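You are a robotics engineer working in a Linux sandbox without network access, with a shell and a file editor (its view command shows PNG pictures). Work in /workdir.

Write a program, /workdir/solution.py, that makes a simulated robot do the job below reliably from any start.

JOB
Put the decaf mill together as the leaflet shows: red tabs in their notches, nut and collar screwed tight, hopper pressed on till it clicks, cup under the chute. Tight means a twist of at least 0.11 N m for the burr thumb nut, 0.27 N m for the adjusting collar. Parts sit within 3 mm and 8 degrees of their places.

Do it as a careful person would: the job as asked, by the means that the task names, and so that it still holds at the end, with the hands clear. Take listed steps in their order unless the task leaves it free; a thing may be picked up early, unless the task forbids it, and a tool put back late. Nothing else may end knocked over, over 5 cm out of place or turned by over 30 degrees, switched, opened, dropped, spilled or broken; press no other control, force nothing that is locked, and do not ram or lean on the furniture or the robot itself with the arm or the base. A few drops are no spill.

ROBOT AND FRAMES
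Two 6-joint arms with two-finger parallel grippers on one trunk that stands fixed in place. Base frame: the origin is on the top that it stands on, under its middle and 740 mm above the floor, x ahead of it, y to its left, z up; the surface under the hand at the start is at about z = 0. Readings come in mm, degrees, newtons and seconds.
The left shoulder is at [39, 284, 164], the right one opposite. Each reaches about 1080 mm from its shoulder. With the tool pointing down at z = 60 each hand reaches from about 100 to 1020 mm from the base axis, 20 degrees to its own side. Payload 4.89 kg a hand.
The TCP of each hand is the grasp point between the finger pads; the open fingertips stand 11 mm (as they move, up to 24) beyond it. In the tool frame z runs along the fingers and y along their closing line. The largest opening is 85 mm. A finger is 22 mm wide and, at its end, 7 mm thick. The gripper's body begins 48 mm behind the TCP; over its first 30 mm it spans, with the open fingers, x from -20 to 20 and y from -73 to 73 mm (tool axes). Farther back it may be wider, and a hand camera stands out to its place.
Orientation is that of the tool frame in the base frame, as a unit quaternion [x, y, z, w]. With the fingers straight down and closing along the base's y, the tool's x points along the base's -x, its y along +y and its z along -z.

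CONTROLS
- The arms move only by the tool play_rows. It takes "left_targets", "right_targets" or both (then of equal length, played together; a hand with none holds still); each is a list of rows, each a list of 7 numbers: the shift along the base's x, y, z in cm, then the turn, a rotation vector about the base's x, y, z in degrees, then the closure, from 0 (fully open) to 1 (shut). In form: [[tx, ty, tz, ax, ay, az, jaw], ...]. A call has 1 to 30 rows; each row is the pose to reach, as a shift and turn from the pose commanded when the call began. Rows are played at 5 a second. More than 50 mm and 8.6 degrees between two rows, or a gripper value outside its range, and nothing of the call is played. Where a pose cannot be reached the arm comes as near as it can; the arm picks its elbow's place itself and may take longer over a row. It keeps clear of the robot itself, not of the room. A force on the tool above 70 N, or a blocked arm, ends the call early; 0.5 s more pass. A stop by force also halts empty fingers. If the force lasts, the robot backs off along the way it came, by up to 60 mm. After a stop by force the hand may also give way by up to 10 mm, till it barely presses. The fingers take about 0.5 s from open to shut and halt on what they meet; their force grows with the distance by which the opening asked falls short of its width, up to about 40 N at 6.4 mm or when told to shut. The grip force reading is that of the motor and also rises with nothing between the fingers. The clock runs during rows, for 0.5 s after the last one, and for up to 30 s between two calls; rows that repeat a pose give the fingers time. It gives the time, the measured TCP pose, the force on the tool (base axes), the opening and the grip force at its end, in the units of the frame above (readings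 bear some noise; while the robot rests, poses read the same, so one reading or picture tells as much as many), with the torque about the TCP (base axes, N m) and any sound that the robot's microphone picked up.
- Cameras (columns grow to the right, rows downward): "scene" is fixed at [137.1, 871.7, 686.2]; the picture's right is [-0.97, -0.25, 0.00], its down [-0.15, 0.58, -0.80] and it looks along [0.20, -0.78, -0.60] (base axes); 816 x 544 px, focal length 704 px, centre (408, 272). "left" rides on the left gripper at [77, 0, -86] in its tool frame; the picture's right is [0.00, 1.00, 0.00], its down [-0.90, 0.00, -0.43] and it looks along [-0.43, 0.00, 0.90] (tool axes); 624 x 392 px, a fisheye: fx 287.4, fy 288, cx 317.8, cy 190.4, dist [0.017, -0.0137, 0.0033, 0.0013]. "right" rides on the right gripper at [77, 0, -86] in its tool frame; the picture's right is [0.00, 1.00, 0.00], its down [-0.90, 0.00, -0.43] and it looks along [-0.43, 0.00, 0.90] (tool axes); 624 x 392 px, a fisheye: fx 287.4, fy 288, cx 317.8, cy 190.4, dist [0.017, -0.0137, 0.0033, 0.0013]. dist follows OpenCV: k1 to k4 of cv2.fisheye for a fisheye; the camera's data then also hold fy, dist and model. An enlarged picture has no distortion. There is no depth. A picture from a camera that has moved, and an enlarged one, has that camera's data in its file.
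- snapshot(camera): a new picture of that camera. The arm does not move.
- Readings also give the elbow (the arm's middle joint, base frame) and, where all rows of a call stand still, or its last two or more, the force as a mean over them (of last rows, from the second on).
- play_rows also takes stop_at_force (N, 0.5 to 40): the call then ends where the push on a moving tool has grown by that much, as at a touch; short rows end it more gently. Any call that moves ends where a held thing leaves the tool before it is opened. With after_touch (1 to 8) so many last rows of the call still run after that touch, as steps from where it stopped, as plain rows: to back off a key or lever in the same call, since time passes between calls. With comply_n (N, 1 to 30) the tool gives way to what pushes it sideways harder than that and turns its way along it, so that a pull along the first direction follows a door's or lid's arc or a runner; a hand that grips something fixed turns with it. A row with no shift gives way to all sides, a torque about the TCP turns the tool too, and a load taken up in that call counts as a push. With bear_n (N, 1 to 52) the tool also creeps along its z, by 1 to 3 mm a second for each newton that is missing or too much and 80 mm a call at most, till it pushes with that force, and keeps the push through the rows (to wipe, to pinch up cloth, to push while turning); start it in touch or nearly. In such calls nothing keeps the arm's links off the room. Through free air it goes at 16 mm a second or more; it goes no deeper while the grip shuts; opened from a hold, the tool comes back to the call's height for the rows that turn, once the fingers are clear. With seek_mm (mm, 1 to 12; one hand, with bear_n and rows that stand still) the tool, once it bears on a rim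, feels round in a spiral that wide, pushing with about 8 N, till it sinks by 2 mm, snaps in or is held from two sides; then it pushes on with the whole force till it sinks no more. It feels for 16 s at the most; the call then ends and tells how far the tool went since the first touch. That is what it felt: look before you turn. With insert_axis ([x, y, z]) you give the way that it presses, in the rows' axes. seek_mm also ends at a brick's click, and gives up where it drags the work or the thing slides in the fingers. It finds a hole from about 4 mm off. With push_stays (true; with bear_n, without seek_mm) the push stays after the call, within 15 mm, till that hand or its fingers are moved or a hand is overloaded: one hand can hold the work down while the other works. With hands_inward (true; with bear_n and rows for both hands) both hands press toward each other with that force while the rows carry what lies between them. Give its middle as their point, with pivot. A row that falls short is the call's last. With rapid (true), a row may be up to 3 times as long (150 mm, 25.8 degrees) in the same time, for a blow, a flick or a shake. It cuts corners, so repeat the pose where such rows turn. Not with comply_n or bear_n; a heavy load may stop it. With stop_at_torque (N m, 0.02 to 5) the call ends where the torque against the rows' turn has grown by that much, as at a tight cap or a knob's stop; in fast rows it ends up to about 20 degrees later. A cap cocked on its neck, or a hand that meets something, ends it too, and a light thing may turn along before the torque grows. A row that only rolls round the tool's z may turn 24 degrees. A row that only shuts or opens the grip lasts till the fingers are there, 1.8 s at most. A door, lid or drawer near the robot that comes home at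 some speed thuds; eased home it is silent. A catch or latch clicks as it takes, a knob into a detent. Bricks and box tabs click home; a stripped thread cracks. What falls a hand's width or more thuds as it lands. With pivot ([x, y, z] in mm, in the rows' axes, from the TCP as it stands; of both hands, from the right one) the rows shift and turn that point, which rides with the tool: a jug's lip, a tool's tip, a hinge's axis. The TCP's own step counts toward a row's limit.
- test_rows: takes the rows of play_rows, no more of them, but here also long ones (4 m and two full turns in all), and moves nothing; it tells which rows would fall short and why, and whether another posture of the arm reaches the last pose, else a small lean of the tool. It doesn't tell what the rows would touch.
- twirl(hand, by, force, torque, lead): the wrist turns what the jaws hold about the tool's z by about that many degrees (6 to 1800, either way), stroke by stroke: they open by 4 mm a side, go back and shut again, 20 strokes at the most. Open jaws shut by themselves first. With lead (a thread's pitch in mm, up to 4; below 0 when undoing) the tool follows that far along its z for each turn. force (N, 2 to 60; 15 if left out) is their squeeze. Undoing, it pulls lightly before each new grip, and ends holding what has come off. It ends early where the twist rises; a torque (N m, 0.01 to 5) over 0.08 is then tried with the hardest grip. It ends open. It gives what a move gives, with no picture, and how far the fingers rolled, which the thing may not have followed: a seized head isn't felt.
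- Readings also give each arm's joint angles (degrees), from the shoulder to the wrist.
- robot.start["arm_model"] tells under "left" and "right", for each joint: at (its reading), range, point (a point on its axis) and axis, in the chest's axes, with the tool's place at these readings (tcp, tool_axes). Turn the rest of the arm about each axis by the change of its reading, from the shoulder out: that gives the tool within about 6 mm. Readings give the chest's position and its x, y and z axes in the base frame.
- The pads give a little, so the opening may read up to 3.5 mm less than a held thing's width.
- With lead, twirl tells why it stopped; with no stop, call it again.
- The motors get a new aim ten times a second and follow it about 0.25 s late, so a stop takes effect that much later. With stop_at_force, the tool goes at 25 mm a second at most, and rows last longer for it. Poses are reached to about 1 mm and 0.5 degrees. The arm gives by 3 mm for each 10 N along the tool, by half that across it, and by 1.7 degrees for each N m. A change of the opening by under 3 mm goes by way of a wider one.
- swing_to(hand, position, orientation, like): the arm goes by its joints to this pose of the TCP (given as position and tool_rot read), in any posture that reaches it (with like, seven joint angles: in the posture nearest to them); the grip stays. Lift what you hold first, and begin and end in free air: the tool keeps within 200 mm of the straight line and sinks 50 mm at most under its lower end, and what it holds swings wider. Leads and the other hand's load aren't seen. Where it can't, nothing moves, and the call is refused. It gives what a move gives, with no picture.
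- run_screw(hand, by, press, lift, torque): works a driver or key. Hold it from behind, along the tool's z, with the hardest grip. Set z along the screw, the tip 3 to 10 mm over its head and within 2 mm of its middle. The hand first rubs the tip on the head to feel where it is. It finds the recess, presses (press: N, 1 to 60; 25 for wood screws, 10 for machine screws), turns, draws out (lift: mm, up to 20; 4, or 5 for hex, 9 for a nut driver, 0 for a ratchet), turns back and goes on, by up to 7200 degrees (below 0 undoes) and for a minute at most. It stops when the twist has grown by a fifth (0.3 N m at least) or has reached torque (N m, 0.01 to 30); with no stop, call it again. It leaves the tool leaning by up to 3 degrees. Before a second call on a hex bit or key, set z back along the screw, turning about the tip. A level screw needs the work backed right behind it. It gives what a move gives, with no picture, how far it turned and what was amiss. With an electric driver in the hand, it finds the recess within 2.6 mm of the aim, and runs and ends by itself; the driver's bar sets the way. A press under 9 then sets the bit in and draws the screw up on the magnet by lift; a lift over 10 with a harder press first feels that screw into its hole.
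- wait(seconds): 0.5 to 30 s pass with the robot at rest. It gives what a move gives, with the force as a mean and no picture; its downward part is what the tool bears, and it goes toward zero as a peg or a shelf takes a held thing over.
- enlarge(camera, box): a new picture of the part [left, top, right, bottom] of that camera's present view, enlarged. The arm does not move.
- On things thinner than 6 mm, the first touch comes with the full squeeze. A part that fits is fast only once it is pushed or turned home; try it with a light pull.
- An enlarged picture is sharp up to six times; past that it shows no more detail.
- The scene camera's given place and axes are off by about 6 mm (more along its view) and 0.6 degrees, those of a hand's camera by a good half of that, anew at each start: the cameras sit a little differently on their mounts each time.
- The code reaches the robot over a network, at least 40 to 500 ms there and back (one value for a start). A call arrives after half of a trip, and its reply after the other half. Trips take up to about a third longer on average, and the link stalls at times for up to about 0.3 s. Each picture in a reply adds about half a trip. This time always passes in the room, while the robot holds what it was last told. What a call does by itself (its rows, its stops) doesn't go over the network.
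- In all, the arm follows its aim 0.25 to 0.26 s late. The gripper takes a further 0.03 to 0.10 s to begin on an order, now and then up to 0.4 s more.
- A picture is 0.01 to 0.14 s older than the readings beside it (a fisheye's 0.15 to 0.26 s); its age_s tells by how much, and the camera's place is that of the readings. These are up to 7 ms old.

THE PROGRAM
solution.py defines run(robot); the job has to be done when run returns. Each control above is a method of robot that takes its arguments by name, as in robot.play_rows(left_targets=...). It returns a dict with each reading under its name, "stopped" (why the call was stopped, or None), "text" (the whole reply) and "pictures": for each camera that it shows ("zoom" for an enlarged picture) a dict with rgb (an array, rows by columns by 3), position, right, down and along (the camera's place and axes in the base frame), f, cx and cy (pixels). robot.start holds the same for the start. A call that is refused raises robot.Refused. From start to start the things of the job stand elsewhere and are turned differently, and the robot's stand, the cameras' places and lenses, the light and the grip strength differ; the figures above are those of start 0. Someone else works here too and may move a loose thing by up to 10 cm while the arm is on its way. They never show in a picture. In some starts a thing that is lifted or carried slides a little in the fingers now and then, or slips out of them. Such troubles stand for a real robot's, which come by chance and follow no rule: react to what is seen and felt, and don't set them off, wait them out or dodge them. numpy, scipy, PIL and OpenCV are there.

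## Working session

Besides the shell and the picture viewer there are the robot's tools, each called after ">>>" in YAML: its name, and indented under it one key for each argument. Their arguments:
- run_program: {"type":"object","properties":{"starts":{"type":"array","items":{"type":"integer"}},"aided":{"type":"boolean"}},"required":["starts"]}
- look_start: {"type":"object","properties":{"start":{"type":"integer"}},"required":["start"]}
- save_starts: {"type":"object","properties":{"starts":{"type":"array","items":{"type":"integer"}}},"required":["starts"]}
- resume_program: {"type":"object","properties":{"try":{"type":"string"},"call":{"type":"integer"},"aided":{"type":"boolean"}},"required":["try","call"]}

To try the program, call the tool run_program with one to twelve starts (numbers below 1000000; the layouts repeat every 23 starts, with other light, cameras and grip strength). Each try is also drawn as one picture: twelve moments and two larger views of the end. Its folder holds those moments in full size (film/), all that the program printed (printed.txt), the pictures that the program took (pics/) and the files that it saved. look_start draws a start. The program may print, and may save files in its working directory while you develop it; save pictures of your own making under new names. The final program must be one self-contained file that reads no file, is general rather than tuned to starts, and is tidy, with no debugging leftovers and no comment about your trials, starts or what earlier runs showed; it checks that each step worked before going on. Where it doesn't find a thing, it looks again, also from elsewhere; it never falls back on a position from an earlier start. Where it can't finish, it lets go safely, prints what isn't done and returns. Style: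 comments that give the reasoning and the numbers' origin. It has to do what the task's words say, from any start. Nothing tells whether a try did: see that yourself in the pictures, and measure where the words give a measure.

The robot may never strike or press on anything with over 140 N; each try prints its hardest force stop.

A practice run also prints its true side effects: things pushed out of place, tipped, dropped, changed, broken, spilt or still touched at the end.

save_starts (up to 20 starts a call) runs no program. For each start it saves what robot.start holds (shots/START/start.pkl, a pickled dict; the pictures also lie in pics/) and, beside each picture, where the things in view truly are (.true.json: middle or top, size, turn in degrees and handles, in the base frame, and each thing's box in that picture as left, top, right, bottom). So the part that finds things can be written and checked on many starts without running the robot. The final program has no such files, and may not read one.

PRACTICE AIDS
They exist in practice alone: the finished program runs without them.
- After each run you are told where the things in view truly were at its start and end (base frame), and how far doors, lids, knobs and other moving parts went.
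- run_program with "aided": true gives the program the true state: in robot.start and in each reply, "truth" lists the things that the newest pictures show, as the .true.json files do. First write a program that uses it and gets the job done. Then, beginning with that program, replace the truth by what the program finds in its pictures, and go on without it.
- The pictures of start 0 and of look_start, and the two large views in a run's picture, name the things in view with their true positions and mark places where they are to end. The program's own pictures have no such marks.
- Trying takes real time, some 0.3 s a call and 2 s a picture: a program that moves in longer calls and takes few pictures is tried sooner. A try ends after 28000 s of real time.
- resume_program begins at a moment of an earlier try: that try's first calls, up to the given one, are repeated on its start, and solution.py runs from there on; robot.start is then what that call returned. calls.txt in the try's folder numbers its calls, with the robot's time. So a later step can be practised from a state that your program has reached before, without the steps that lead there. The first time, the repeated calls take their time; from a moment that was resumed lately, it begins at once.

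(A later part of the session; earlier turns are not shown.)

```bash
cd /workdir && sed -n 800,1210p solution.py
```

```text
    # --- pictures

    def aiming(self, hand, point, R, distance, up=0.0, right=0.0):
        """The tool pose that has `point` on the camera's axis, or so many degrees off it."""
        return Pose(point - R @ self.camera[hand](distance * (turn(up * X + right * Y) @ Z)), R)

    def rest(self):
        """A picture is 0.2 s older than its readings, and after a move the arm still settles."""
        if not self.at_rest:
            self.call("wait", seconds=0.5)

    def enlarge(self, hand, box):
        self.rest()
        box = np.clip(np.round(box), 0, [624, 392, 624, 392]).astype(int).tolist()
        data = self.robot.enlarge(camera=hand, box=box)["pictures"]["zoom"]
        # The camera's place and the TCP's are read with biases of their own, up to a millimetre
        # apart, so all goes by the TCP's. The camera's axes, though, come with more digits.
        tool = Pose(self.tool(hand).p, camera_pose(data).R @ self.camera[hand].R.T)
        return Picture({**data, "position": tool(self.camera[hand].p)}, hand, self.mounts, tool, self.gap(hand))

    def photo(self, hand, point, radius):
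        """An enlarged picture of the ball of this radius round a point."""
        q = (self.tool(hand) @ self.camera[hand] @ self.mounts[hand]).inverse()(point)
        lens = self.lens[hand]
        off_axis = np.arctan2(np.hypot(q[0], q[1]), q[2])  # the fisheye is equidistant to 1 %
        middle = np.array([lens["cx"], lens["cy"]]) + lens["f"] * off_axis * unit(q[:2])
        half = np.clip(lens["f"] * np.arctan(radius / norm(q)), 48, 150)  # 48: no more detail below
        middle = np.clip(middle, half, np.array([624, 392]) - half)
        return self.enlarge(hand, np.concatenate([middle - half, middle + half]))

    # --- moves

    def rows(self, hand, start, poses):
        return {hand + "_targets": [[*((pose.p - start.p) / 10).tolist(), *turn_of(pose.R @ start.R.T).tolist(), self.jaw[hand]]
                                    for pose in poses]}

    def allows(self, hand, poses):
        """Whether the robot's own guard would let the tool through these poses."""
        return "every row is in reach" in self.robot.test_rows(**self.rows(hand, self.tool(hand), poses))["text"]

    def play(self, hand, poses, **options):
        """Run through tool poses; gives the reason for a stop, or None."""
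        poses = [self.tool(hand), *poses]
        for first in range(1, len(poses), 30):
            if self.call("play_rows", **self.rows(hand, poses[first - 1], poses[first:first + 30]), **options):
                break
        return self.now["stopped"]

    def line(self, hand, goal, step=20.0, degrees=6.0, **options):
        """Go straight to a pose, `step` mm or `degrees` a row (rows are 0.2 s)."""
        start = self.tool(hand)
        count = int(np.ceil(max(norm(goal.p - start.p) / step, norm(turn_of(goal.R @ start.R.T)) / degrees, 1)))
        return self.play(hand, [start.toward(goal, k / count) for k in range(1, count + 1)], **options)

    def glide(self, hand, goal, step=20.0, **options):
        """A line through what should be free air."""
        stopped = self.line(hand, goal, step, **options)
        if stopped or norm(self.tool(hand).p - goal.p) > 6:
            raise Trouble(f"the {hand} hand was held up on its way ({stopped or 'out of reach'})")

    def settle(self, hand, goal):
        """Each move ends up to a millimetre off, so correct by the readings, ever more gently."""
        for attempt in range(5):
            tool = self.tool(hand)
            off = (goal.p - tool.p) @ goal.R
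            if norm(off * [1, 1, 0.5]) < 0.55 + 0.15 * attempt and norm(turn_of(goal.R @ tool.R.T)) < 0.6:
                return
            self.glide(hand, tool.toward(goal, 0.5 if attempt else 0.9), step=4)

    def grip(self, hand, opening):
        self.jaw[hand] = float(np.clip(1 - opening / 85, 0, 1))
        self.play(hand, [self.tool(hand)])

    def bear(self, hand, force, poses, **options):
        """Bear straight down through these poses, and then take the load off again."""
        self.play(hand, poses, bear_n=force, insert_axis=[0, 0, -1], **options)
        # The arm has given way: by 3 mm for 10 N along the tool, and by half that across it.
        tool = self.tool(hand)
        self.play(hand, [tool.shifted(tool.R @ (self.force(hand) @ tool.R * [0.15, 0.15, 0.3]))])

    def open_wide(self, hand):
        if self.gap(hand) < 80 and not self.held[hand]:
            self.rise(hand)
            self.grip(hand, 85)

    # --- paths

    def fence(self, ahead):
        """Keep the arms short of a wall ahead, and on the right within 250 mm of the arm's base."""
        self.wall = ahead
        self.room["walls"] = [Block(Pose(), (ahead, -3000, -100), (3000, 3000, 3000)),
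                              Block(Pose(), (-3000, -3000, -100), (3000, -670, 3000))]

    def carried(self, hand):
        """Balls, in the tool frame, that fill the hand and what it holds."""
        balls = hand_balls(self.gap(hand))
        return np.vstack([balls, part_balls(*self.held[hand])]) if self.held[hand] else balls

    def clearance(self, hand, joints, carried=None, ignore=(), partner=True, floor=None):
        """For rows of joint angles, the least distance (mm) to the room, the robot and itself."""
        carried = self.carried(hand) if carried is None else carried
        centres, radii, link = arm_balls(hand, joints, carried)
        least = self._apart(centres, radii, link >= 3, centres, radii + self.SHY, link <= 1)
        least = np.minimum(least, self._apart(centres, radii, link == 4, centres, radii, link == 2))
        balls, size, of = arm_balls(other(hand), self.joints(other(hand)), self.carried(other(hand)))
        counted = (of >= 0) if partner else np.arange(len(of)) < 4  # its first four cannot make way
        least = np.minimum(least, self._apart(centres, radii + self.SHY / 2 * (link <= 2), link >= 0,
                                              balls, size + self.SHY * (of <= 2), counted))
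        floor = self.floor if floor is None else floor
        floors = np.where(radii > 8, max(floor, BOARD_BOX[1][2]), floor)  # only the fingertips go lower than a board
        least = np.minimum(least, (centres[:, :, 2] - radii - floors)[:, link > 1].min(axis=1))
        moving, size = centres[:, link > 0], radii[link > 0]
        for block in MAST + FEET + [b for name, blocks in self.room.items() if name not in ignore for b in blocks]:
            least = np.minimum(least, (block.distance(moving) - size).min(axis=1))
        # Rows can only steer the arm while its wrist is well ahead of the base's axis.
        side, _, _, palm = links(joints)[:4]
        return np.minimum(least, np.sum((palm - BASE) * np.cross(side, Z), axis=1) - 70)

    @staticmethod
    def _apart(a, size_a, of_a, b, size_b, of_b):
        a, b = a[:, of_a], b[:, of_b]
        squares = (a * a).sum(-1)[:, :, None] + (b * b).sum(-1)[:, None] - 2 * a @ b.transpose(0, 2, 1)
        return (np.sqrt(np.maximum(squares, 0)) - size_a[of_a][:, None] - size_b[of_b]).min(axis=(1, 2))

    def rate(self, hand, tools, **conditions):
        """The clearance of each tool pose; far below zero for those out of reach."""
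        found = [joints_for(hand, tool) for tool in tools]
        reached = [k for k, q in enumerate(found) if q is not None]
        least = np.full(len(tools), -999.0)
        for first in range(0, len(reached), 200):
            batch = reached[first:first + 200]
            least[batch] = self.clearance(hand, np.array([found[k] for k in batch]), **conditions)
        return least

    def effort(self, hand, tools):
        """How far the joints have to turn, in all, to each of these reachable poses."""
        return np.abs([joints_for(hand, tool) for tool in tools] - self.joints(hand)) @ [1, 1, 1, 0.5, 0.5, 0.4]

    def find_path(self, hand, goal, partner=True):
        """Joint waypoints to `goal`: direct, else over the top, else by two growing trees."""
        start = self.joints(hand)
        near_ends = np.minimum(self.clearance(hand, np.array([start, goal]), partner=partner), self.ROOMY) - 1

        def free(a, b):
            way = np.linspace(a, b, int(np.abs(b - a) @ [1, 1, 0.8, 0.4, 0.4, 0.15] / 1.2) + 2)
            # Near an end that is itself tight, ask for no more room than that end has.
            needed = [room + 0.7 * np.abs(way - end)[:, :5].max(axis=1) for room, end in zip(near_ends, (start, goal))]
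            return np.all(self.clearance(hand, way, partner=partner) >= np.minimum(np.minimum(*needed), self.ROOMY - 1))

        def raised(joints, height):
            tool = tool_at(hand, joints)
            high = joints_for(hand, tool.shifted(Z * max(height - tool.p[2], 0)))
            return joints if high is None else high

        def shortened(path):
            short = [path[0]]
            while len(path) > 1:
                path = path[next(k for k in range(len(path) - 1, 0, -1) if k == 1 or free(path[0], path[k])):]
                short.append(path[0])
            return short

        for height in (0, 150, 240, 330, 420):
            path = [start, raised(start, height), raised(goal, height), goal]
            if all(free(a, b) for a, b in zip(path, path[1:])):
                return shortened(path)
        trees = [[[start]], [[goal]]]  # each entry is a whole path from its root
        low = np.maximum(np.minimum(start, goal) - [50, 50, 50, 70, 25, 40], LOWEST)
        high = np.minimum(np.maximum(start, goal) + [50, 30, 30, 50, 25, 40], HIGHEST)
        for k in range(700):
            target = self.random.uniform(low, high)
            branch = min(trees[k % 2], key=lambda path: norm(path[-1] - target))
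            target = branch[-1] + (target - branch[-1]) * min(1, self.random.uniform(10, 60) / norm(target - branch[-1]))
            if free(branch[-1], target):
                trees[k % 2].append(branch + [target])
                facing = min(trees[1 - k % 2], key=lambda path: norm(path[-1] - target))
                if free(facing[-1], target):
                    path = branch + [target] + facing[::-1]
                    return shortened(path[::-1] if k % 2 else path)
        raise NoWay(f"no clear path for the {hand} arm")

    def follow(self, hand, path, speed):
        """Play joint waypoints as rows of at most `speed` mm, easing in and out of each leg."""
        poses, true_start = [], self.tool(hand)
        for a, b in zip(path, path[1:]):
            fine = [tool_at(hand, q) for q in np.linspace(a, b, 25)]
            effort = np.cumsum([0] + [max(norm(v.p - u.p) / speed, norm(turn_of(v.R @ u.R.T)) / 7.5,
                                          np.abs(b - a)[:4].max() / 24 / 7.0, 1e-6) for u, v in zip(fine, fine[1:])])
            count = int(np.ceil(effort[-1])) + 1
            strides = np.array([0.5] + [1] * (count - 2) + [0.5])
            shares = np.interp(np.cumsum(strides) / strides.sum() * effort[-1], effort, np.linspace(0, 1, 25))
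            poses += [tool_at(hand, a + share * (b - a)) for share in shares]
        slip = true_start.p - tool_at(hand, path[0]).p  # the joints read to 0.1 degree only
        stopped = self.play(hand, [pose.shifted(slip) for pose in poses])
        if stopped or norm(self.tool(hand).p - poses[-1].p) > 12:
            raise Trouble(f"the {hand} arm did not get where it was sent ({stopped})")

    def make_way(self, hand, tools):
        """Park the other arm, by the smallest move, where it leaves these tool poses free."""
        idle = other(hand)
        wanted = [q for q in (joints_for(hand, tool) for tool in tools) if q is not None]
        centres, radii, _ = arm_balls(hand, np.array(wanted), self.carried(hand))
        centres, radii = centres.reshape(1, -1, 3), np.tile(radii, len(wanted))

        def room_left(joints):
            balls, size, link = arm_balls(idle, joints, self.carried(idle))
            return self._apart(balls, size, link >= 0, centres, radii, radii > 0)

        present = self.joints(idle)
        enough = min(65, 0.9 * min(np.hypot(*(centres[0] - BASE * MIRROR[idle])[:, :2].T) - radii - 64))
        if room_left(present)[0] >= enough:
            return
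        # Postures with the tool pointing down: an easy one, a drawn-in one and two upright ones.
        parks = np.array([(pan, lean, bend, lean + bend, 90, np.clip(present[5], -90, 90))
                          for pan in range(-150, 151, 15) for lean, bend in ((-15, 95), (-35, 105), (-25, 60), (-5, 25))],
                         float)
        parks = parks[self.clearance(idle, parks) > 30]
        left = np.array([room_left(park)[0] for park in parks])
        cost = np.abs(parks - present) @ [1, 0.5, 0.5, 0, 0, 0] + 20 * np.maximum(enough - left, 0)
        cost += 300 * (parks[:, 0] < -80)  # there the shoulder swings out beyond what has been looked at
        for park in parks[np.argsort(cost)[:3]]:
            try:
                return self.follow(idle, self.find_path(idle, park), 42)
            except NoWay:
                continue
        raise NoWay(f"the {idle} arm cannot get out of the way")

    def lifted(self, hand, tool):
        """The pose straight above, at which all that the hand carries is at travelling height."""
        balls = self.carried(hand)
        return tool.shifted(Z * max(self.floor + self.ROOMY + 1 - np.min(tool(balls[:, :3])[:, 2] - balls[:, 3]), 0))

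    def way_up(self, hand, tool, enough=1, **conditions):
        """The room on the way up from a pose, and the shift that this way starts with: none if there
        is `enough` room straight up, else one that slants away from what is there."""
        out = 45 * unit(np.cross(tool.R[:, 1], Z))  # this way, open fingers slide off a part
        slants = [35 * Z, 35 * Z + out, 35 * Z - out]
        tools = [tool.shifted(shift) for slant in slants for shift in (slant / 2, slant, slant + 30 * Z, slant + 60 * Z)]
        room = self.rate(hand, tools, partner=False, floor=-15, **conditions).reshape(3, -1).min(axis=1)
        return (room.max(), slants[room.argmax()]) if room[0] <= enough and room.max() > 1 else (room[0], 0 * Z)

    def rise(self, hand):
        """Go up to travelling height, or as far as the robot's guard allows."""
        # Next to the robot's body the guard may balk; short rows that lead away from it then pass.
        for step, enough in ((20, 1), (5, 40)):
            tool = self.tool(hand)
            if self.lifted(hand, tool).p[2] < tool.p[2] + 4:
                return
            slant = self.way_up(hand, tool, enough)[1]
            stopped = slant.any() and self.line(hand, tool.shifted(slant), 6)
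            if stopped or self.line(hand, self.lifted(hand, self.tool(hand)), step):
                raise Trouble(f"the {hand} hand was held up on its way up")

    def withdraw(self, hand):
        """Draw the arm in, high up on its own side."""
        self.rise(hand)
        try:
            path = self.find_path(hand, self.DRAWN_IN)
        except NoWay:  # the other arm bars the way: have it clear the one that would else be open
            path = self.find_path(hand, self.DRAWN_IN, partner=False)
            self.make_way(hand, [tool_at(hand, q) for a, b in zip(path, path[1:]) for q in np.linspace(a, b, 12)])
            path = self.find_path(hand, self.DRAWN_IN)
        self.follow(hand, path, 30)

    def travel(self, hand, goal, then=()):
        """Go to a tool pose by a clear path; `then` are poses that are to be free afterwards.

        Below travelling height the hand goes only straight up, or feels its way straight down."""
        above = self.lifted(hand, goal)
        joints = joints_for(hand, above)
        if joints is None:
            raise Trouble(f"a pose is out of the {hand} arm's reach")
        self.rise(hand)
        for crowded in (False, True):
            try:
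                self.make_way(hand, [above, goal, *then])
                path = self.find_path(hand, joints)
                break
            except NoWay:
                if crowded:
                    raise
                self.withdraw(hand)  # with the arms close together, each may block the other
        self.follow(hand, path, 30 if self.held[hand] else 42)
        if above.p[2] > goal.p[2] + 1:
            self.glide(hand, goal, stop_at_force=6)


# ---------------------------------------------------------------------------------------------
# The scene: where things are, and the looking that finds it out.
# ---------------------------------------------------------------------------------------------

STANDING = 40  # degrees; on the edge of a board a part that stands leans by up to 30
EVERY_WAY = directions(range(0, 181, 10), 11)


def upright(yaw):
    """The tool pointing down, rolled by `yaw` about the vertical."""
    return turn(yaw * Z) @ DOWN


def corners(pose, box):
    return pose(list(itertools.product(*zip(*box))))


def any_way(part):
    """About how a part can come to rest on the table, in steps that move its ends by 12 mm at most."""
    return directions((0, 25, 70, 92, 115, 155, 180), min(700 / part.shape.span, 28))


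def sharpened(pictures, part, pose, levels, bonus):
    """Score and pose of the best match within 6 mm and 30 degrees of a coarse one, on one of these levels."""
    near = [axis for axis in EVERY_WAY if angle(axis, pose.axis) < 31]
    places = np.vstack([grid(pose(part.middle) * [1, 1, 0] + level * Z, 6, 2) for level in levels])
    return best_places(pictures, part.shape, map(part.shape.resting, near), places, 1.5, bonus=bonus)[0]


class Scene:
    CRUISE = 95  # height of all travel: the tallest loose part, askew on a board, reaches 88
    MATCH = 0.42  # the least score that is worth a close look; a part in plain view has 0.6 to 1

    def __init__(self, rig):
        self.rig = rig
        self.at = {}  # name: pose of the foot of each loose part
        self.fitted = []  # names of the parts that are in their places
        self.mill, self.leaflet, self.boards = None, None, []
        self.calibrated = set()
        self.table_tone = {}  # hand: the bare table as that camera sees it
        self.finds = []  # the places where searches ended
        self.first_look = []  # pictures of the table before anything was touched
        # Till the room has been seen, the hands go no lower and no farther ahead than they start.
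        starts = np.array([rig.tool(hand).p for hand in HANDS])
        rig.floor = starts[:, 2].min() - 30
        rig.fence(starts[:, 0].max() + 70)

    # --- bookkeeping

    def note(self, name, pose):
        self.at[name] = pose
        self.rig.room[name] = [drum(pose, PARTS[name].shape.radius, PARTS[name].shape.height)]

    def forget(self, name):
        self.at.pop(name, None)
        self.rig.room.pop(name, None)

    def strike_out(self, name):
        """A part is about to leave its place: the first pictures will no longer tell how that looks."""
        for picture in self.first_look:
            picture.blank(self.at[name](PARTS[name].shape.hull))

    def note_mill(self, pose):
        self.mill = Pose(pose.p * [1, 1, 0], turn(heading(pose.R[:, 0]) * Z))
        self.rig.room["mill"] = [Block(self.mill, *box) for box in (PLATE, BODY, CHUTE)]
        self.rig.room["stack"] = [drum(self.mill, 28, 136), drum(self.mill, 4, 167)] + [
            drum(self.place_of(name), PARTS[name].shape.radius, PARTS[name].shape.height) for name in self.fitted]

    def place_of(self, name):
        return self.mill @ Pose((HOLDER * (name == "cup"), 0, PARTS[name].seat))

    def top(self):
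        return max([167] + [PARTS[name].seat + PARTS[name].shape.height for name in self.fitted])

    def slabs(self):
        """The flat things that a part can stand on, the table first."""
        return ([Block(Pose(), (-2000, -2000, -500), (2000, 2000, 0))]
                + [Block(board, *BOARD_BOX) for board in self.boards] + [Block(self.mill, *PLATE)])

    def solids(self):
        """The slabs, the mill's body, and each section of what stands on that."""
        bounds = [(*np.min(section, axis=0), *np.max(section, axis=0)) for section in mill_shape(self.fitted).sections]
        return self.slabs() + [Block(self.mill, *BODY)] + [drum(self.mill, radius, top, foot, bore)
                                                           for bore, foot, radius, top in bounds]

    def on_ground(self, places):
        """The places, each at the height of what lies under it."""
        level = places * [1, 1, 0]
        heights = [np.where(slab.distance(level + Z) < 0, 2 * slab.half[2], 0) for slab in self.slabs()[1:]]
        return level + np.max(heights, axis=0)[:, None] * Z

    # --- the whole table

    def overview(self, shift):
        """Eight pictures that cover the table from the robot's feet to the wall, most of it from
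        two sides; the robot itself is blanked in them."""
        rig, pictures = self.rig, []
        ball = unit(corners(Pose(), ((-1, -1, -1), (1, 1, 1))).tolist() + [*np.eye(3), *-np.eye(3)])
        for hand, x, pitch in (("left", 440, -5), ("right", 440, -5), ("right", 300, 20), ("left", 300, 20)):
            rig.open_wide(hand)
            rig.travel(hand, Pose(np.add((x, 170, 380), shift) * MIRROR[hand], turn(pitch * Y) @ DOWN))
            for left in (98, 298):
                picture = rig.enlarge(hand, (left, 0, left + 240, 240))
                for block in MAST[:3] + FEET:
                    picture.blank(corners(block.local.inverse(), block.half * [[-0.8, -0.8, -1], [0.8, 0.8, 1]]))
                for box in finger_boxes(picture.gap):
                    picture.blank(corners(picture.tool, box))
                for arm in HANDS:
                    centres, radii, link = arm_balls(arm, rig.joints(arm), hand_balls(85))
                    for centre, radius in itertools.compress(zip(centres[0], radii), (link < 3) | (arm != hand)):
                        picture.blank(centre + 0.9 * radius * ball)
                pictures.append(picture)
        return pictures

    def survey(self, shift, wanted, fallen):
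        """Find all that there is; gives the poses that the wanted part may have, the likeliest first."""
        pictures = self.overview(shift)
        if not (self.find_leaflet(pictures) and self.find_mill(pictures, (330, 0, 0), (300, 420))):
            return []
        self.find_boards(pictures)
        for hand in HANDS:
            if hand not in self.calibrated:
                self.calibrate(hand)
        self.first_look = self.first_look or pictures
```

```bash
cd /workdir && sed -n 1210,1560p solution.py
```

```text
        self.first_look = self.first_look or pictures
        return self.find_parts(pictures, wanted, fallen or any(shift), self.first_look if fallen else [])

    def chances(self, name, fallen, at_mill):
        """Poses that a part may have, the likeliest first, looking from ever new places.

        One that has `fallen` may lie any way up; one lost `at_mill` is first sought on the mill."""
        last_seen = [self.at[name]] if name in self.at else []
        if at_mill and not last_seen:
            yield from self.find_on_mill(name)
        for shift in ((0, 0, 0), (-40, 90, 20), (-60, -80, 40)):
            found = self.survey(shift, name, fallen)
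            if self.mill:
                yield from last_seen * (not any(shift)) + found
                yield from self.find_on_mill(name)

    def seek(self, name, fallen, at_mill):
        """Look over the table afresh and find a part, checking each chance from close by.

        Where two finds in a row have led to nothing, something else may look like it: that
        place is passed over for once."""
        doubted = len(self.finds) > 1 and norm(self.finds[-1] - self.finds[-2]) < 8
        passed, self.finds = (self.finds[-1:], []) if doubted else ([], self.finds)
        for pose in self.chances(name, fallen, at_mill):
            self.note(name, pose)
            with contextlib.suppress(Trouble):
                self.examine(HANDS[int(pose.p[1] < 0)], name)
                if all(norm(self.at[name].p - place) > 8 for place in passed):
                    self.finds.append(self.at[name].p)
                    return
            self.forget(name)
        missing = "leaflet" if self.leaflet is None else "mill" if self.mill is None else PARTS[name].title
        raise Unseen(f"the {missing} is nowhere to be seen")

    def find_leaflet(self, pictures):
        places = grid((480, 100, 0), (220, 400), 8)
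        score, pose = best_places(pictures, LEAFLET, spun(range(-12, 13, 3)), places, 5)[0]
        if score > 0.35:
            self.leaflet = pose
            self.rig.room["leaflet"] = [Block(pose @ FACE, *FACE_BOX)]
            self.rig.fence(pose.p[0] + 205)  # the easel is 195 deep, and the wall is behind it
        return self.leaflet is not None

    def find_mill(self, pictures, middle, reach):
        """The round seat gives the place, whichever way the mill is turned; its outline the turn."""
        whole = mill_shape(self.fitted, outline=True)
        spots = best_places(pictures, mill_shape(self.fitted), [Pose()], grid(middle, reach, 4), 2.5, count=2)
        score, pose = max((best_places(pictures, whole, spun(range(0, 360, 5)), grid(spot.p, 4, 4), 3)[0]
                           for _, spot in spots), key=lambda match: match[0])
        if score < 0.33:
            return False
        pose = fit(pictures, whole, pose, [5, 5, 0.1, 0.01, 0.01, 4], (4, 2, 1)).pose
        # Unless it has been moved, its place is better known from close by.
        if self.mill is None or max(norm(pose(x * X) - self.mill(x * X)) for x in (0, HOLDER)) > 6:
            self.note_mill(pose)
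        self.rig.floor = self.CRUISE
        return True

    def find_boards(self, pictures):
        matches = best_places(pictures, BOARD, spun(range(-12, 13, 3)), grid((330, 0, 0), (240, 440), 8), 5, 2, 180)
        self.boards = [fit(pictures, BOARD, pose, [8, 8, 0.1, 0.01, 0.01, 3], (8, 4, 2)).pose
                       for score, pose in matches if score > 0.45]

    def likeness(self, pictures, name, points):
        """How far (0 to 0.6) the pictures show the part's colour, for each of several sets of points."""
        part, total, seen = PARTS[name], 0, 0.3
        for picture in pictures:
            pixels = picture.project(points)[0]
            shown = sample(picture.open, pixels) * np.all((pixels > 0) & (pixels < picture.size), axis=-1)
            off = (tone(sample(picture.rgb, pixels)) - self.table_tone[picture.hand] - part.tone) / part.tone_spread
            total += np.mean(shown * np.exp(-0.5 * np.sum(off ** 2, axis=-1)), axis=-1)
            seen += shown.mean(axis=-1)
        return 0.6 * total / seen

    def find_parts(self, pictures, wanted, lying, before):
        """Note where the loose parts stand; the wanted one may also be `lying`.

        Among so many attitudes some always fit a corner of the mill or of a board, so edges and
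        colours that are also in pictures from `before` its fall do not count."""
        for picture in pictures:
            picture.blank(corners(self.leaflet @ FACE, ((0, -210, 0), (305, 210, 0))))
            for box in (BODY, CHUTE, ((-30, -30, 125), (30, 30, self.top() - 20))):
                picture.blank(corners(self.mill, box))
        places = self.on_ground(grid((358, 0, 0), (428, 660), 4))
        places = places[places[:, 0] < self.leaflet.p[0] + 245]  # the table ends 10 to 50 behind the easel
        fixtures = MAST + FEET + self.rig.room["leaflet"] + [Block(self.mill, *BODY)]
        places = places[np.min([block.distance(places + Z) for block in fixtures], axis=0) > 0]
        bare = places[places[:, 2] == 0][::7]
        for hand in HANDS:
            self.table_tone[hand] = np.median(np.vstack([
                tone(picture.colours(bare[picture.shows(bare) & (sample(picture.open, picture.project(bare)[0]) > 0)]))
                for picture in pictures if picture.hand == hand]), axis=0)
        matches = [match for name in PARTS if name not in self.fitted for match in self.matches(pictures, name, [Z], places)]
        huddled = []
        if lying:  # a small part can then look like a piece of a larger one: such matches come last
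            self.allot([match for match in matches if match[0] != wanted])
            apart = np.full(len(places), True)
            for name, pose in self.at.items():
                apart &= (np.linalg.norm((places - pose(PARTS[name].middle))[:, :2], axis=1)
                          > PARTS[name].shape.radius + 0.7 * PARTS[wanted].shape.radius)
            matches += self.matches(pictures, wanted, any_way(PARTS[wanted]), places[apart], before)
            if before and not apart.all():
                huddled = [max(self.matches(pictures, wanted, any_way(PARTS[wanted]), places[~apart], before),
                               key=lambda match: match[1])]
        for picture in self.first_look:
            picture.shed()
        return ([pose for name, pose in self.allot(matches) if name == wanted][:5]
                + [pose for _, score, pose in huddled if score > self.MATCH])

    def matches(self, pictures, name, axes, places, before=()):
        """A part's name, score and pose for its four best matches with its axis about one of these ways."""
        part = PARTS[name]

        def bonus(R, spots):  # its colour says little where the ground round it has that colour too
            around = (spots[:, None] + R @ part.middle) * [1, 1, 0] + circle(part.shape.span + 5, 0, 10)
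            skins = spots[:, None] + part.skin @ R.T
            usual = np.maximum(self.likeness(pictures, name, around) / 2, self.likeness(before, name, skins))
            return self.likeness(pictures, name, skins) - usual - np.maximum(scan(before, part.shape, R, spots, 2), 0)

        for _, pose in best_places(pictures, part.shape, map(part.shape.resting, axes), places, 2.5, 4, 30, bonus):
            level, board = self.on_ground(pose(part.middle)[None])[0, 2], BOARD_BOX[1][2]
            yield name, *sharpened(pictures, part, pose, (max(level - board, 0), max(level, board)), bonus)

    def allot(self, matches):
        """Note each part at its best match. The surest go first, and no two parts can be in one place,
        but for a small one within a large one. Gives the names and poses of all that remain possible."""
        possible = []
        for name in PARTS:
            self.forget(name)
        for name, score, pose in sorted(matches, key=lambda match: -match[1]):
            rivals = list(self.at.items()) + [match for match in possible if match[0] == name]
            taken = any(norm((pose(PARTS[name].middle) - place(PARTS[rival].middle))[:2])
                        < 0.7 * (PARTS[name].shape.radius + PARTS[rival].shape.radius)
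                        for rival, place in rivals if PARTS[rival].shape.radius > 0.6 * PARTS[name].shape.radius)
            if score > self.MATCH and not taken:
                possible.append((name, pose))
                if name not in self.at:
                    self.note(name, pose)
        return possible

    # --- close looks

    def viewpoints(self, hand, points, distances, pitches, ignore, off_axis=()):
        """Tool poses that the arm can take to see the points, each with the share in plain view."""
        rig = self.rig
        views = [rig.aiming(hand, points.mean(axis=0), upright(yaw) @ turn(pitch * Y), distance, *off_axis)
                 for yaw in range(0, 360, 20) for pitch in pitches for distance in distances]
        views = list(itertools.compress(views, rig.rate(hand, views, partner=False) > rig.ROOMY + 2))
        if not views:
            raise Trouble(f"the {hand} camera cannot get a view")
        blocks = [block for name, some in rig.room.items() if name not in ignore for block in some] + MAST + FEET
        eyes = np.array([view(rig.camera[hand].p) for view in views])[:, None]
        hidden = [hidden_by([(-block.half, block.half)], block.local(points + 0 * eyes), block.local(eyes))
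                  for block in blocks]
        return views, 1 - np.any(hidden, axis=0).mean(axis=1)

    def pictures_of(self, hand, points, radius, ignore, pitches=(0, -18)):
        """One close picture after the other, each from a new side."""
        rig, middle, rays = self.rig, points.mean(axis=0), []
        rig.open_wide(hand)
        views, plain = self.viewpoints(hand, points, (180, 215, 250, 300), pitches, ignore)
        eyes = np.array([view(rig.camera[hand].p) for view in views]) - middle
        while True:
            novelty = [min([45] + [angle(eye, ray) for ray in rays]) / 45 for eye in eyes]
            best = np.argmax(3 * plain + 2 * np.array(novelty) - np.linalg.norm(eyes, axis=1) / 150
                             - rig.effort(hand, views) / 250)
            rig.travel(hand, views[best])
            rays.append(eyes[best])
            yield rig.photo(hand, middle, radius)

    def calibrate(self, hand):
        """Find a camera's true mount: the one with which views of the seat agree. They are taken
        from all sides, from near and far, and with the seat in the middle or far off to a side."""
        rig, shape, fits = self.rig, mill_shape(), []
        point = self.mill(148 * Z)
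        rig.open_wide(hand)
        for roll, pitch, distance, *off_axis in ((0, 25, 340), (0, 0, 150), (100, 5, 270, 12, 30), (100, 0, 190),
                                                 (0, -20, 190), (-100, 0, 190), (-100, 5, 270, 12, -30)):
            views = self.viewpoints(hand, point[None], (distance, distance + 50), (pitch,), ("stack",), off_axis)[0]
            rig.travel(hand, min(views, key=lambda view: abs(joints_for(hand, view)[5] - roll) + view.p[2] / 2))
            picture = rig.photo(hand, point, 42)
            # A picture alone puts the seat somewhere within the errors of the mount, most of all in depth.
            across, ray = grid((0, 0, 0), 15, 1.2) @ picture.eye.R.T, unit(point - picture.eye.p)
            fits.append(max((fit([picture], shape, best_places([picture], shape, [self.mill], across + depth * ray, 1)[0][1],
                                 [5, 5, 5, 0.01, 0.01, 2], (1.5, 1, 0.6)) for depth in range(-18, 19, 6)),
                            key=lambda found: found.merit))
        matches, pose = [found.matches[0].settled(found.pose) for found in fits if found.support > 0.4], self.mill
        if len(matches) < 5:
            raise Trouble(f"the {hand} camera does not see the mill where it was")
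        for _ in range(4):
            pose = improve(matches, pose, self.mill, [10, 10, 0.3, 0.01, 0.01, 2], 0.2, with_mount=True)
        found = fit([match.picture for match in matches], shape, pose, [2, 2, 1, 0.01, 0.01, 3], (1, 0.6))
        if found.support < 0.4:
            rig.mounts[hand] = Pose()
            raise Trouble(f"the {hand} camera's views of the mill do not agree")
        self.note_mill(found.pose)
        self.calibrated.add(hand)

    def covers(self, pose):
        """What may hide a loose part at this pose: the mill, if the part is on it."""
        on_mill = pose.p[2] > 100 or norm((pose.p - self.place_of("cup").p)[:2]) < 45
        return [(mill_shape(self.fitted), self.mill)] if on_mill else []

    def believable(self, name, found):
        """Whether a fit has the part's colour, and rests on something without being sunk into it."""
        part, pose = PARTS[name], found.pose
        hull = pose(part.shape.hull)
        ground = min(block.distance(hull).min() for block in self.slabs() + [Block(self.mill, *BODY)])
        if ground < -5 or min(block.distance(pose(part.middle)) for block in MAST + FEET) < 3:
            return False
        rest = min(block.distance(hull).min() for thing, blocks in self.rig.room.items() if thing != name for block in blocks)
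        likeness = self.likeness([match.picture for match in found.matches], name, pose(part.skin))
        shaded = norm((pose.p - self.mill.p)[:2]) < 20 and part.tone[1] < 0  # within the mill's seat, greys mislead
        # The fainter a part's edges are, the more its colour has to tell.
        return min(ground, rest) < 11 and (shaded or likeness * part.shape.clear > 0.028)

    def accept(self, name, found):
        """Take a fit of a loose part as its place, if the pictures bear it out."""
        part, pose = PARTS[name], found.pose
        if found.support < 1.2 * part.shape.clear or not self.believable(name, found):
            self.forget(name)
            raise Trouble(f"the {part.title} is not where it was")
        if name == "seal" and pose.axis[2] < 0:  # it is the same both ways up
            pose = pose.turned(turn(180 * pose.R[:, 0]), pose(part.middle))
        if angle(pose.axis, Z) < 3.5:  # nothing here rests at so small a slant: it stands flat
            pose = pose.turned(swing(pose.axis, Z), pose(part.middle))
            level = min((0, BOARD_BOX[1][2], PLATE[1][2]), key=lambda z: abs(z - pose.p[2]))
            pose = pose.shifted(Z * (level - pose.p[2]) * (abs(level - pose.p[2]) < 3))
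        self.note(name, pose)
        self.rig.fence(max(self.rig.wall, pose(part.shape.hull)[:, 0].max()))  # the wall can only be behind it

    def rough_poses(self, pictures, name, guess):
        """The best matches of a part near a guess, which may be the wrong way up and some 20 mm off."""
        part = PARTS[name]
        low = guess.p[2] - part.shape.resting(guess.axis).p[2]
        slack = min(part.shape.span / 20, 1.2)  # blurred more, a small part's edges drown in its glints
        local = grid(guess(part.middle) * [1, 1, 0], 8 + part.shape.span / 3, 1.5 * slack)
        places = np.vstack([local + z * Z for z in ((0, 7) if low < 11 else (low - 4, low, low + 4))])
        found = best_places(pictures, part.shape, map(part.shape.resting, EVERY_WAY), places, slack, 6 * len(pictures) - 6, 7)
        return [guess] + [pose for _, pose in found]

    def best_fit(self, pictures, name, poses):
        """The best close fit from these poses. A part's widest band looks the same both ways up, so
        the best one is also tried turned over about that."""
        part = PARTS[name]
        found = max((pin_down(pictures, part.shape, pose, self.covers(pose)) for pose in poses), key=lambda match: match.merit)
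        flipped = found.pose.turned(turn(180 * found.pose.R[:, 0]), found.pose(part.waist))
        return max(found, pin_down(pictures, part.shape, flipped, self.covers(flipped)), key=lambda match: match.merit)

    def examine(self, hand, name):
        """Two close pictures of a loose part give its place and its attitude; the ring may take
        more, till a tab shows. Gives the pictures."""
        part, guess = PARTS[name], self.at[name]
        # If it lies the other way round than it seems to, it reaches out on the other side of its waist.
        field = part.shape.span + 16 + norm(part.waist - part.middle) * (angle(guess.axis, Z) > STANDING)
        source = self.pictures_of(hand, guess(part.skin + Z), field, (name, "stack"), (-18,) if name == "ring" else (0, -18))
        pictures = [next(source)]
        for _ in range(3):  # a chance likeness does not last from other sides, and a true one grows
            pictures.append(next(source))
            found = self.best_fit(pictures, name, self.rough_poses(pictures, name, guess))
            if not 0.9 < found.support / part.shape.clear < 1.4:
                break
        self.accept(name, found)
        while name == "ring" and angle(self.at[name].axis, Z) < STANDING:
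            turned = with_tabs_seen(pictures, self.at[name])
            if turned:
                self.note(name, turned)
                break
            if len(pictures) == 5:
                raise Trouble("the ring's red tabs do not show")
            pictures.append(next(source))
        return pictures

    def confirm(self, hand, name, pictures):
        """A last picture from just over the part: it must still be there, and is measured better."""
        part, pose = PARTS[name], self.at[name]
        picture = self.rig.photo(hand, pose(part.middle), part.shape.span + 8)
        found = fit([picture], part.shape, pose, [1, 1, 1, 2, 2, 0.01], (1.5, 1, 0.6), self.covers(pose))
        if found.support >= part.shape.clear:
            found = fit(pictures + [picture], part.shape, pose, [2, 2, 2, 4, 4, 0.01], (1.2, 0.6), self.covers(pose))
        self.accept(name, found)

    def look_at_mill(self, hand):
        """Measure the mill again with the camera of the hand that is to work on it, as the two
        arms' readings differ by a millimetre. The wide picture gives its turn."""
        rig, seat = self.rig, mill_shape(self.fitted)
        pictures = [rig.photo(hand, self.mill(145 * Z), 45), rig.photo(hand, self.mill((35, 0, 50)), 130)]
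        covers = [(PARTS[rig.held[hand][0]].shape, rig.tool(hand) @ rig.held[hand][1])]
        # Its many circles match in several places a millimetre or two apart, so try more than one.
        rough = [self.mill] + [pose for _, pose in best_places(pictures[:1], seat, [self.mill], grid((0, 0, 0), 9, 0.7), 0.6, 3, 1.3)]
        found = max((fit(pictures[:1], seat, pose, [1, 1, 0.1, 0.01, 0.01, 0.01], (1, 0.6), covers) for pose in rough),
                    key=lambda match: match.support)
        if found.support < 0.3:
            raise Trouble("the mill is not where it was")
        turns = [fit(pictures[1:], OUTLINE, found.pose @ turned, [0.01] * 5 + [3], (3, 1.5, 0.8), covers)
                 for turned in spun((0, -3, 3, -7, 7))]
        best = max(turns, key=lambda match: match.support)
        self.note_mill(best.pose if best.support > 0.25 else found.pose)

    def look_at_holder(self, hand):
        """Measure the cup's place by the plate's edges round it, looking past the cup in the hand."""
        rig, place = self.rig, self.place_of("cup")
        points = place([(x, y, 2) for x in (0, 23, 46) for y in (-54, 0, 54)])
        views, plain = self.viewpoints(hand, points, (210, 250, 300), range(-30, 31, 15), (), (20,))
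        heights = np.array([view.p[2] for view in views])
        tilts = np.array([angle((view @ rig.held[hand][1]).axis, Z) for view in views])
        rig.travel(hand, views[np.argmax(6 * plain - heights / 150 - tilts / 30 - rig.effort(hand, views) / 300)])
        picture = rig.photo(hand, place(10 * X), 80)
        covers = [(mill_shape(self.fitted), self.mill), (PARTS["cup"].shape, picture.tool @ rig.held[hand][1])]
        rough = best_places([picture], APRON, [place @ turned for turned in spun(range(-4, 5))], grid((0, 0, 0), 8, 1), 1)[0][1]
        found = fit([picture], APRON, rough, [2, 2, 0.1, 0.01, 0.01, 1], (1.6, 1, 0.7), covers)
        if found.support < 0.3:
            raise Trouble("the mill is not where it was")
        self.note_mill(found.pose @ Pose(-HOLDER * X))

    def inspect(self, hand, name):
        """Look from aside at a part that has been let go of: does it sit in its place?

        Its height has been felt already; this shows that the fingers left it there. The mill may
        have been nudged meanwhile, so the part is judged against the mill in the same picture."""
        part, place = PARTS[name], self.place_of(name)
        picture = next(self.pictures_of(hand, place(part.skin + Z * part.middle), part.shape.span + 16, ("stack", name), (-12,)))
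        stack, mill = mill_shape(self.fitted, outline=name == "cup"), self.mill
        if name != "cup":
            mill = best_places([picture], mill_shape(self.fitted + [name]), [mill], grid((0, 0, 0), 4, 0.8), 0.7)[0][1]
        nudged = mill @ self.mill.inverse() @ place
        found = fit([picture], part.shape, nudged, [0.7, 0.7, 1, 2, 2, 0.01], covers=[(stack, mill)])
        off = min(norm(found.pose.p - pose.p) for pose in (place, nudged))
        return found.support > 0.9 * part.shape.clear and off < 2.6 and angle(found.pose.axis, Z) < 6

    def find_on_mill(self, name):
        """Look for a part on top of the mill, or for the cup on its plate; gives the poses that it may have."""
        part, place = PARTS[name], self.place_of(name)
        hand = HANDS[int(place.p[1] < 0)]
        source = self.pictures_of(hand, place(circle(30, 15, 10)), part.shape.span + 45, ("stack", name))
        pictures = [next(source), next(source)]
        heights = np.arange(part.seat, part.entry + 6, 4)
        centred = np.vstack([grid(place.p * [1, 1, 0] + z * Z, 12, 2) for z in heights])
        astray = np.vstack([grid(place.p * [1, 1, 0] + z * Z, 48, 3) for z in np.arange(min(125, part.seat), part.entry, 6)])
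        rough = []

        def bonus(R, spots):
            return self.likeness(pictures, name, spots[:, None] + part.skin @ R.T)

        for axes, places in ((directions((0, 10, 20, 30), 11), centred), (directions(range(0, 181, 20), 20), astray)):
            for _, pose in best_places(pictures, part.shape, map(part.shape.resting, axes), places, 2, 3, 10, bonus):
                level = pose.p[2] - part.shape.resting(pose.axis).p[2]
                rough += [pose, sharpened(pictures, part, pose, level + np.arange(-4, 5, 2), bonus)[1]]
        found = self.best_fit(pictures, name, rough)
        return [found.pose] if found.support > part.shape.clear and self.believable(name, found) else []
```

```bash
cd /workdir && sed -n 1560,1850p solution.py
```

```text
def with_tabs_seen(pictures, ring):
    """The ring's pose, turned so that its red tabs lie on its y axis; None if no picture shows one."""
    radius, height, width = TAB
    best = (0, 0)
    for picture in pictures:
        points = ring(circle(radius, height, 360))
        facing = np.sum(unit(picture.eye.p - points) * (circle(1, 0, 360) @ ring.R.T), axis=1)
        # Wood is warm too, but only on a tab does red stand far above green: by 0.4 to 0.8 here.
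        red = np.max(np.log(picture.colours([points, points - 1.5 * ring.axis]) + 25) @ [1, -1.6, 0.6], axis=0)
        red = np.clip((red - np.median(red) - 0.12) / 0.12, 0, 1) * (facing > 0.12) * picture.shows(points)
        share = np.mean([np.roll(red, k) for k in range(-(width // 2), width // 2 + 1)], axis=0)
        middle = share.argmax()
        near = wrap(np.arange(360) - middle)
        if share[middle] > 0.7:  # of those that show a tab, the most frontal picture is the truest
            best = max(best, (facing[middle], middle + np.average(near, weights=red * (np.abs(near) < width))))
    return ring @ Pose(R=turn(wrap(best[1] - 90, 180) * Z)) if best[0] else None


# ---------------------------------------------------------------------------------------------
# The job. Each part is looked at, taken, brought over the mill, set in, driven home, let go of
# and looked at again. Whatever goes wrong on the way raises Trouble, and the step starts afresh.
# ---------------------------------------------------------------------------------------------

# Height of the foot where the thread takes, its pitch, and the twist to end with: a third or
# more above what the task calls tight (0.11 and 0.27 N m). Both threads are right-handed.
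THREADS = {"nut": (164, 1.25, 0.17), "collar": (133, 2.0, 0.36)}
TRIES = 14  # for each part; one that lies upside down takes three
SEARCHES = 3  # a part that so many whole searches do not find is given up
LEAN_OVER, LEAN_UNDER = 58, 36  # how far the hand can lean at the table, its camera over or under it


class Grasp:
    """A hand that closes on a part to `width`; `local` is the tool's pose in the part's frame.

    Gripped askew, a part may turn between the pads till it is only `least` wide."""

    def __init__(self, hand, local, width, merit, least=np.inf):
        self.hand, self.local, self.width, self.merit = hand, local, width, merit
        self.opening, self.least = min(width + 12, 85), min(width, least)

    def cramped(self, shape):
        """Whether the part would meet the links or the palm before the pads meet it."""
        points, boxes = self.local.inverse()(shape.hull)[:, None], finger_boxes(self.width)
        return np.all((points > boxes[:, 0] + 3) & (points < boxes[:, 1] - 3), axis=-1).any()

    def on(self, part, ground):
        """The tool's pose, and by how much it had to be drawn back to clear the blocks of the ground."""
        tool = part @ self.local
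        tips = np.vstack([tool([(x, side * (gap / 2 + y), tip_reach(gap)) for x in (-11, 0, 11) for y in (-1, 9)
                                for side in (-1, 1)]) for gap in (self.width, self.opening)])
        backs = np.arange(0, 30, 0.5)
        clear = np.min([block.distance(tips - backs[:, None, None] * tool.axis).min(axis=1) for block in ground], axis=0)
        back = min(backs[clear >= 1.4], default=backs[-1])
        return tool.shifted(-back * tool.axis), back


class Job:
    def __init__(self, robot):
        self.rig = Rig(robot)
        self.scene = Scene(self.rig)
        self.failed = []  # hand and tool pose of grasps that led to trouble
        self.hand, self.grasp = None, None  # the hand at work, and its latest grasp
        self.unsure = False  # after any trouble, things may no longer be where they were seen
        self.handled = False  # whether the part in question has been touched yet
        self.lost_at_mill = False  # and whether it was over the mill when that went wrong

    def run(self):
        for name, part in PARTS.items():
            if not self.persist(name):
                break  # the parts after it would cover its place
            print(f"{part.title}: in place")
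            for _ in range(3):
                if "hopper" in self.scene.fitted and not self.rig.latched:
                    with contextlib.suppress(Trouble):
                        self.click_again()
        for hand in HANDS:
            with contextlib.suppress(Trouble):
                self.rig.withdraw(hand)
        missing = [part.title for name, part in PARTS.items() if name not in self.scene.fitted]
        if "hopper" in self.scene.fitted and not self.rig.latched:
            missing.append("the hopper's click")
        print("Not done: " + ", ".join(missing) if missing else "The mill is put together.")

    def persist(self, name):
        """Work at a part till it is in place; gives whether it is."""
        self.failed, self.handled, self.lost_at_mill = [], False, False
        searches = 0
        for _ in range(TRIES):
            try:
                if self.mount(name):
                    return True
            except Trouble as trouble:
                print(f"{PARTS[name].title}: {trouble}")
                self.unsure = True
                self.recover()
                searches += isinstance(trouble, Unseen)
                if searches == SEARCHES:
                    break
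        return False

    def mount(self, name):
        """Gives True when the part is in place, False if it has only been freed or turned over so far."""
        scene = self.scene
        if self.unsure or name not in scene.at:
            scene.seek(name, self.handled, self.lost_at_mill)
            self.unsure = False
        try:
            lay = self.take(name)
        except Crowded:
            self.move_neighbour(name)
            return False
        if angle(lay.axis, Z) > STANDING:
            self.lift()
            self.set_down()
            return False
        if name == "cup":
            self.lift()
            self.serve()
        else:
            if not (self.begun(name, lay) and self.goes_in(name)):
                self.lift()
                self.set_in(name)
            self.drive_home(name)
        self.let_go()
        # The clear hopper hardly shows on the mill, but its click says that it is in its place.
        if not (name == "hopper" or scene.inspect(self.hand, name) or scene.inspect(other(self.hand), name)):
            raise Trouble("it is not seen to sit in its place")
        scene.fitted.append(name)
        scene.note_mill(scene.mill)
        return True

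    def move_neighbour(self, name):
        """Take away the loose part that is nearest to one that no hand can get at."""
        at = self.scene.at
        hull = at[name](PARTS[name].shape.hull)
        gap, nearest = min(((self.rig.room[near][0].distance(hull).min(), near) for near in at if near != name),
                           default=(np.inf, None))
        if gap > 35:  # a finger and its links need no more
            raise Trouble("no hand can get at it")
        self.take(nearest)
        self.lift()
        self.set_down()

    def begun(self, name, pose):
        """Whether a part is on its way into its place, so that it must not be pulled at."""
        off = pose.p - self.scene.place_of(name).p
        return norm(off[:2]) < 3 and angle(pose.axis, Z) < 6 and pose.p[2] < PARTS[name].entry - 1.5

    def recover(self):
        """Empty the hand, without dropping what it holds, and bring it up into free air."""
        rig, hand = self.rig, self.hand
        if hand is None:
            return
        self.lost_at_mill = self.handled and norm((rig.tool(hand).p - self.scene.mill.p)[:2]) < 130
        for attempt in range(4):
            with contextlib.suppress(Trouble):
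                rig.call("wait", seconds=1.0)  # for what has fallen to come to rest
                if rig.held[hand] and rig.gap(hand) > self.grasp.least - 5 and attempt < 3:
                    name, pose = rig.held[hand][0], rig.tool(hand) @ rig.held[hand][1]
                    if attempt == 2:  # no free spot can be reached: down, till it rests on something
                        rig.line(hand, rig.tool(hand).shifted(-Z * pose.p[2]), 4, stop_at_force=3)
                    elif not self.begun(name, pose):
                        self.lift()
                        return self.set_down()
                return self.let_go()

    # --- taking a part

    def ways_to_grip(self, name, hand):
        """Grasps for a part that stands."""
        part, grasps = PARTS[name], []
        # Next to the mill the hand must lean away from it, and with the cup away from the chute.
        # Next to a board's edge it helps to grip with one side of the pads. Leaning pads grip with
        # their lower side, unless the upper one would then meet what the part stands against.
        styles = [(0, 0), (-56, -6)] + [(way * lean, way * aside) for way in (1, -1)
                                        for lean, aside in ((0, 5), (14, 6), (28, 6), (42, 6), (28, -2))]
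        for lean, aside in [(lean, 0) for lean in (18, 30, 45, 60, -30, -45, -60)] if name == "cup" else styles:
            R = DOWN @ turn(-lean * Y)
            crossing = (part.tips + (11 - abs(aside)) * abs(np.sin(np.radians(lean))) * (name != "cup")) * Z
            grip = Pose(crossing - R @ (aside, 0, tip_reach(part.width)), R)
            merit = -abs(lean) / 5 - abs(aside) / 2 - 9 * (lean * aside < 0)
            if name == "cup":
                grip = grip.shifted(10 * (Z + grip.axis))
                merit += self.cup_route(hand, grip)[0]
            # The ring is best held with a tab toward the camera, which can then check its turn.
            grasps += [Grasp(hand, turned @ grip, part.width, merit + 5 * abs(turned.R[1, 0]) * (name == "ring"))
                       for turned in spun(range(0, 360, 15))]
        return grasps

    def ways_to_pick_up(self, name, hand):
        """Grasps for a part that has fallen over.

        It is turned back about the closing line, so the tool leans away from where the top is to
        go. Where there is no room for that, any other grasp can at least take it to a free spot."""
        part, pose, grasps = PARTS[name], self.scene.at[name], []
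        needed, hull = self.turning_over(name, pose.axis), pose(part.shape.hull)
        flat = pose(part.waist)[2] - hull[:, 2].min() < 0.7 * part.shape.radius
        for skew, lean, side in itertools.product(range(0, 360, 15), (0, 15, 27, 36, 46, 56), (0, 180)):
            R = turn((heading(pose.axis) + skew) * Z) @ turn(lean * Y) @ upright(side)
            depth, along = min(part.shape.radius / 3, 8), R[:, 1] @ pose.axis
            if skew % 90 == 0 and abs(along) > 0.85:  # by its ends: flat on the pads, which are 37 mm long
                R, depth = swing(R[:, 1], along * pose.axis) @ R, min(depth, 32 - part.shape.radius)
            across = (hull - pose(part.waist)) @ R[:, 1]
            width = np.ptp(across)
            # Leaning pads reach a part that lies flat with their lower side.
            aside = 6 * np.sign(R[2, 0]) * (lean > 20 and flat)
            local = (aside, (across.min() + across.max()) / 2, depth - tip_reach(width))
            tool = pose.inverse() @ Pose(pose(part.waist) + R @ local, R)
            if skew == 0 or pose.axis[2] < -0.97 and abs(R[:, 1] @ pose.axis) < 0.06:
                turned = min(lean + (LEAN_OVER if side else LEAN_UNDER), needed)
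                grasps.append(Grasp(hand, tool, 2 * part.shape.radius, turned - needed - abs(lean - needed / 2) / 10))
            elif width < 81:
                merit = -needed - lean / 10 - 10 * abs(np.sin(np.radians(2 * skew)))
                grasps.append(Grasp(hand, tool, width, merit, least=min(part.shape.height, 2 * part.shape.radius)))
        return [grasp for grasp in grasps if not grasp.cramped(part.shape)]

    @staticmethod
    def turning_over(name, axis):
        """How far a fallen part is turned in one go: it falls the last 15 degrees by itself. One
        that is upside down is laid on its side first, unless it is too flat to lie there."""
        shape = PARTS[name].shape
        return min(angle(axis, Z) - 15, 80 if shape.height > 1.15 * shape.radius else 112)

    def approach(self, name, tool):
        """Poses on the way to a grasp: over it, where the last picture is taken, and at it."""
        clear = tip_reach(0) + 4 - np.min((self.scene.at[name](PARTS[name].shape.hull) - tool.p) @ tool.axis)
        poses = [tool.shifted(-back * tool.axis) for back in (clear + 16, clear, clear / 2, 0)]
        return [poses[0].shifted(Z * rise) for rise in (70, 35)] + poses

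    def ground(self, name):
        """What the fingertips must stay off. In its place, a part leaves them less room than the
        blocks would ask for, but enough."""
        pose = self.scene.at[name]
        return self.scene.slabs() if pose.p[2] < 100 or self.begun(name, pose) else self.scene.solids()

    def choose_grasp(self, name, preferred=None):
        """The grasp that best combines its own merit with room, depth and a wrist in mid range."""
        rig, part, pose, ground = self.rig, PARTS[name], self.scene.at[name], self.ground(name)
        ways = self.ways_to_pick_up if angle(pose.axis, Z) > STANDING else self.ways_to_grip
        grasps = [grasp for hand in HANDS for grasp in ways(name, hand)]
        for grasp in grasps:
            grasp.merit += 2 * np.tanh(pose.p[1] * MIRROR[grasp.hand][1] / 100) + 5 * (grasp.hand == preferred) - sum(
                8 * np.exp(-norm(turn_of(pose.R @ grasp.local.R @ R.T)) / 40) for hand, R in self.failed if hand == grasp.hand)
        best, chosen = -np.inf, None
        for grasp in sorted(grasps, key=lambda grasp: -grasp.merit):
            if grasp.merit <= best:
                break
            tool, back = grasp.on(pose, ground)
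            merit = grasp.merit - 25 * back / (part.shape.height - part.tips)
            if merit > best and back < 0.6 * (part.shape.height - part.tips):
                around = {"carried": hand_balls(grasp.opening), "ignore": (name, "stack") if pose.p[2] > 100 else (name,)}
                room = rig.rate(grasp.hand, self.approach(name, tool), partner=False, floor=-15, **around).min()
                room = min(room, rig.way_up(grasp.hand, tool, **around)[0]) if room > 1 else room
                merit += min(room - 10, 0) - abs(joints_for(grasp.hand, tool)[5]) / 60 if room > 1 else -np.inf
                best, chosen = (merit, grasp) if merit > best else (best, chosen)
        if chosen is None:
            raise Crowded("no hand can get at it")
        return chosen

    def take(self, name):
        """Close a hand on the part, where it lies; gives its pose."""
        rig, scene, pictures, hand = self.rig, self.scene, {}, None
        for attempt in range(9):
            grasp = self.choose_grasp(name, hand)
            self.hand = hand = grasp.hand
            if hand not in pictures:  # a hand goes only by what its own camera has seen
                pictures[hand] = scene.examine(hand, name)
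                continue
            self.grasp, way = grasp, self.approach(name, grasp.on(scene.at[name], self.ground(name))[0])
            self.failed.append((hand, way[0].R))
            rig.travel(hand, way[0], way)
            rig.grip(hand, grasp.opening)
            # The hand may come down 2 mm off, so it wants that much room from the guard, if it is to be had.
            if rig.allows(hand, way + [way[-1].shifted(off) for off in circle(2 * (attempt < 5), 0, 4)]):
                break
        else:
            raise Trouble("the arm cannot get down to it")
        rig.glide(hand, way[2], stop_at_force=6)
        scene.confirm(hand, name, pictures[hand])
        pose = scene.at[name]
        tool = grasp.on(pose, self.ground(name))[0]
        over = self.approach(name, tool)[3]
        rig.glide(hand, over, 6)
        rig.settle(hand, over)
        self.handled = True
        scene.strike_out(name)
        if rig.line(hand, tool, 4, stop_at_force=5):
            if norm(rig.tool(hand).p - tool.p) > 3.5:
                raise Trouble("the fingers met something on the way down")
```

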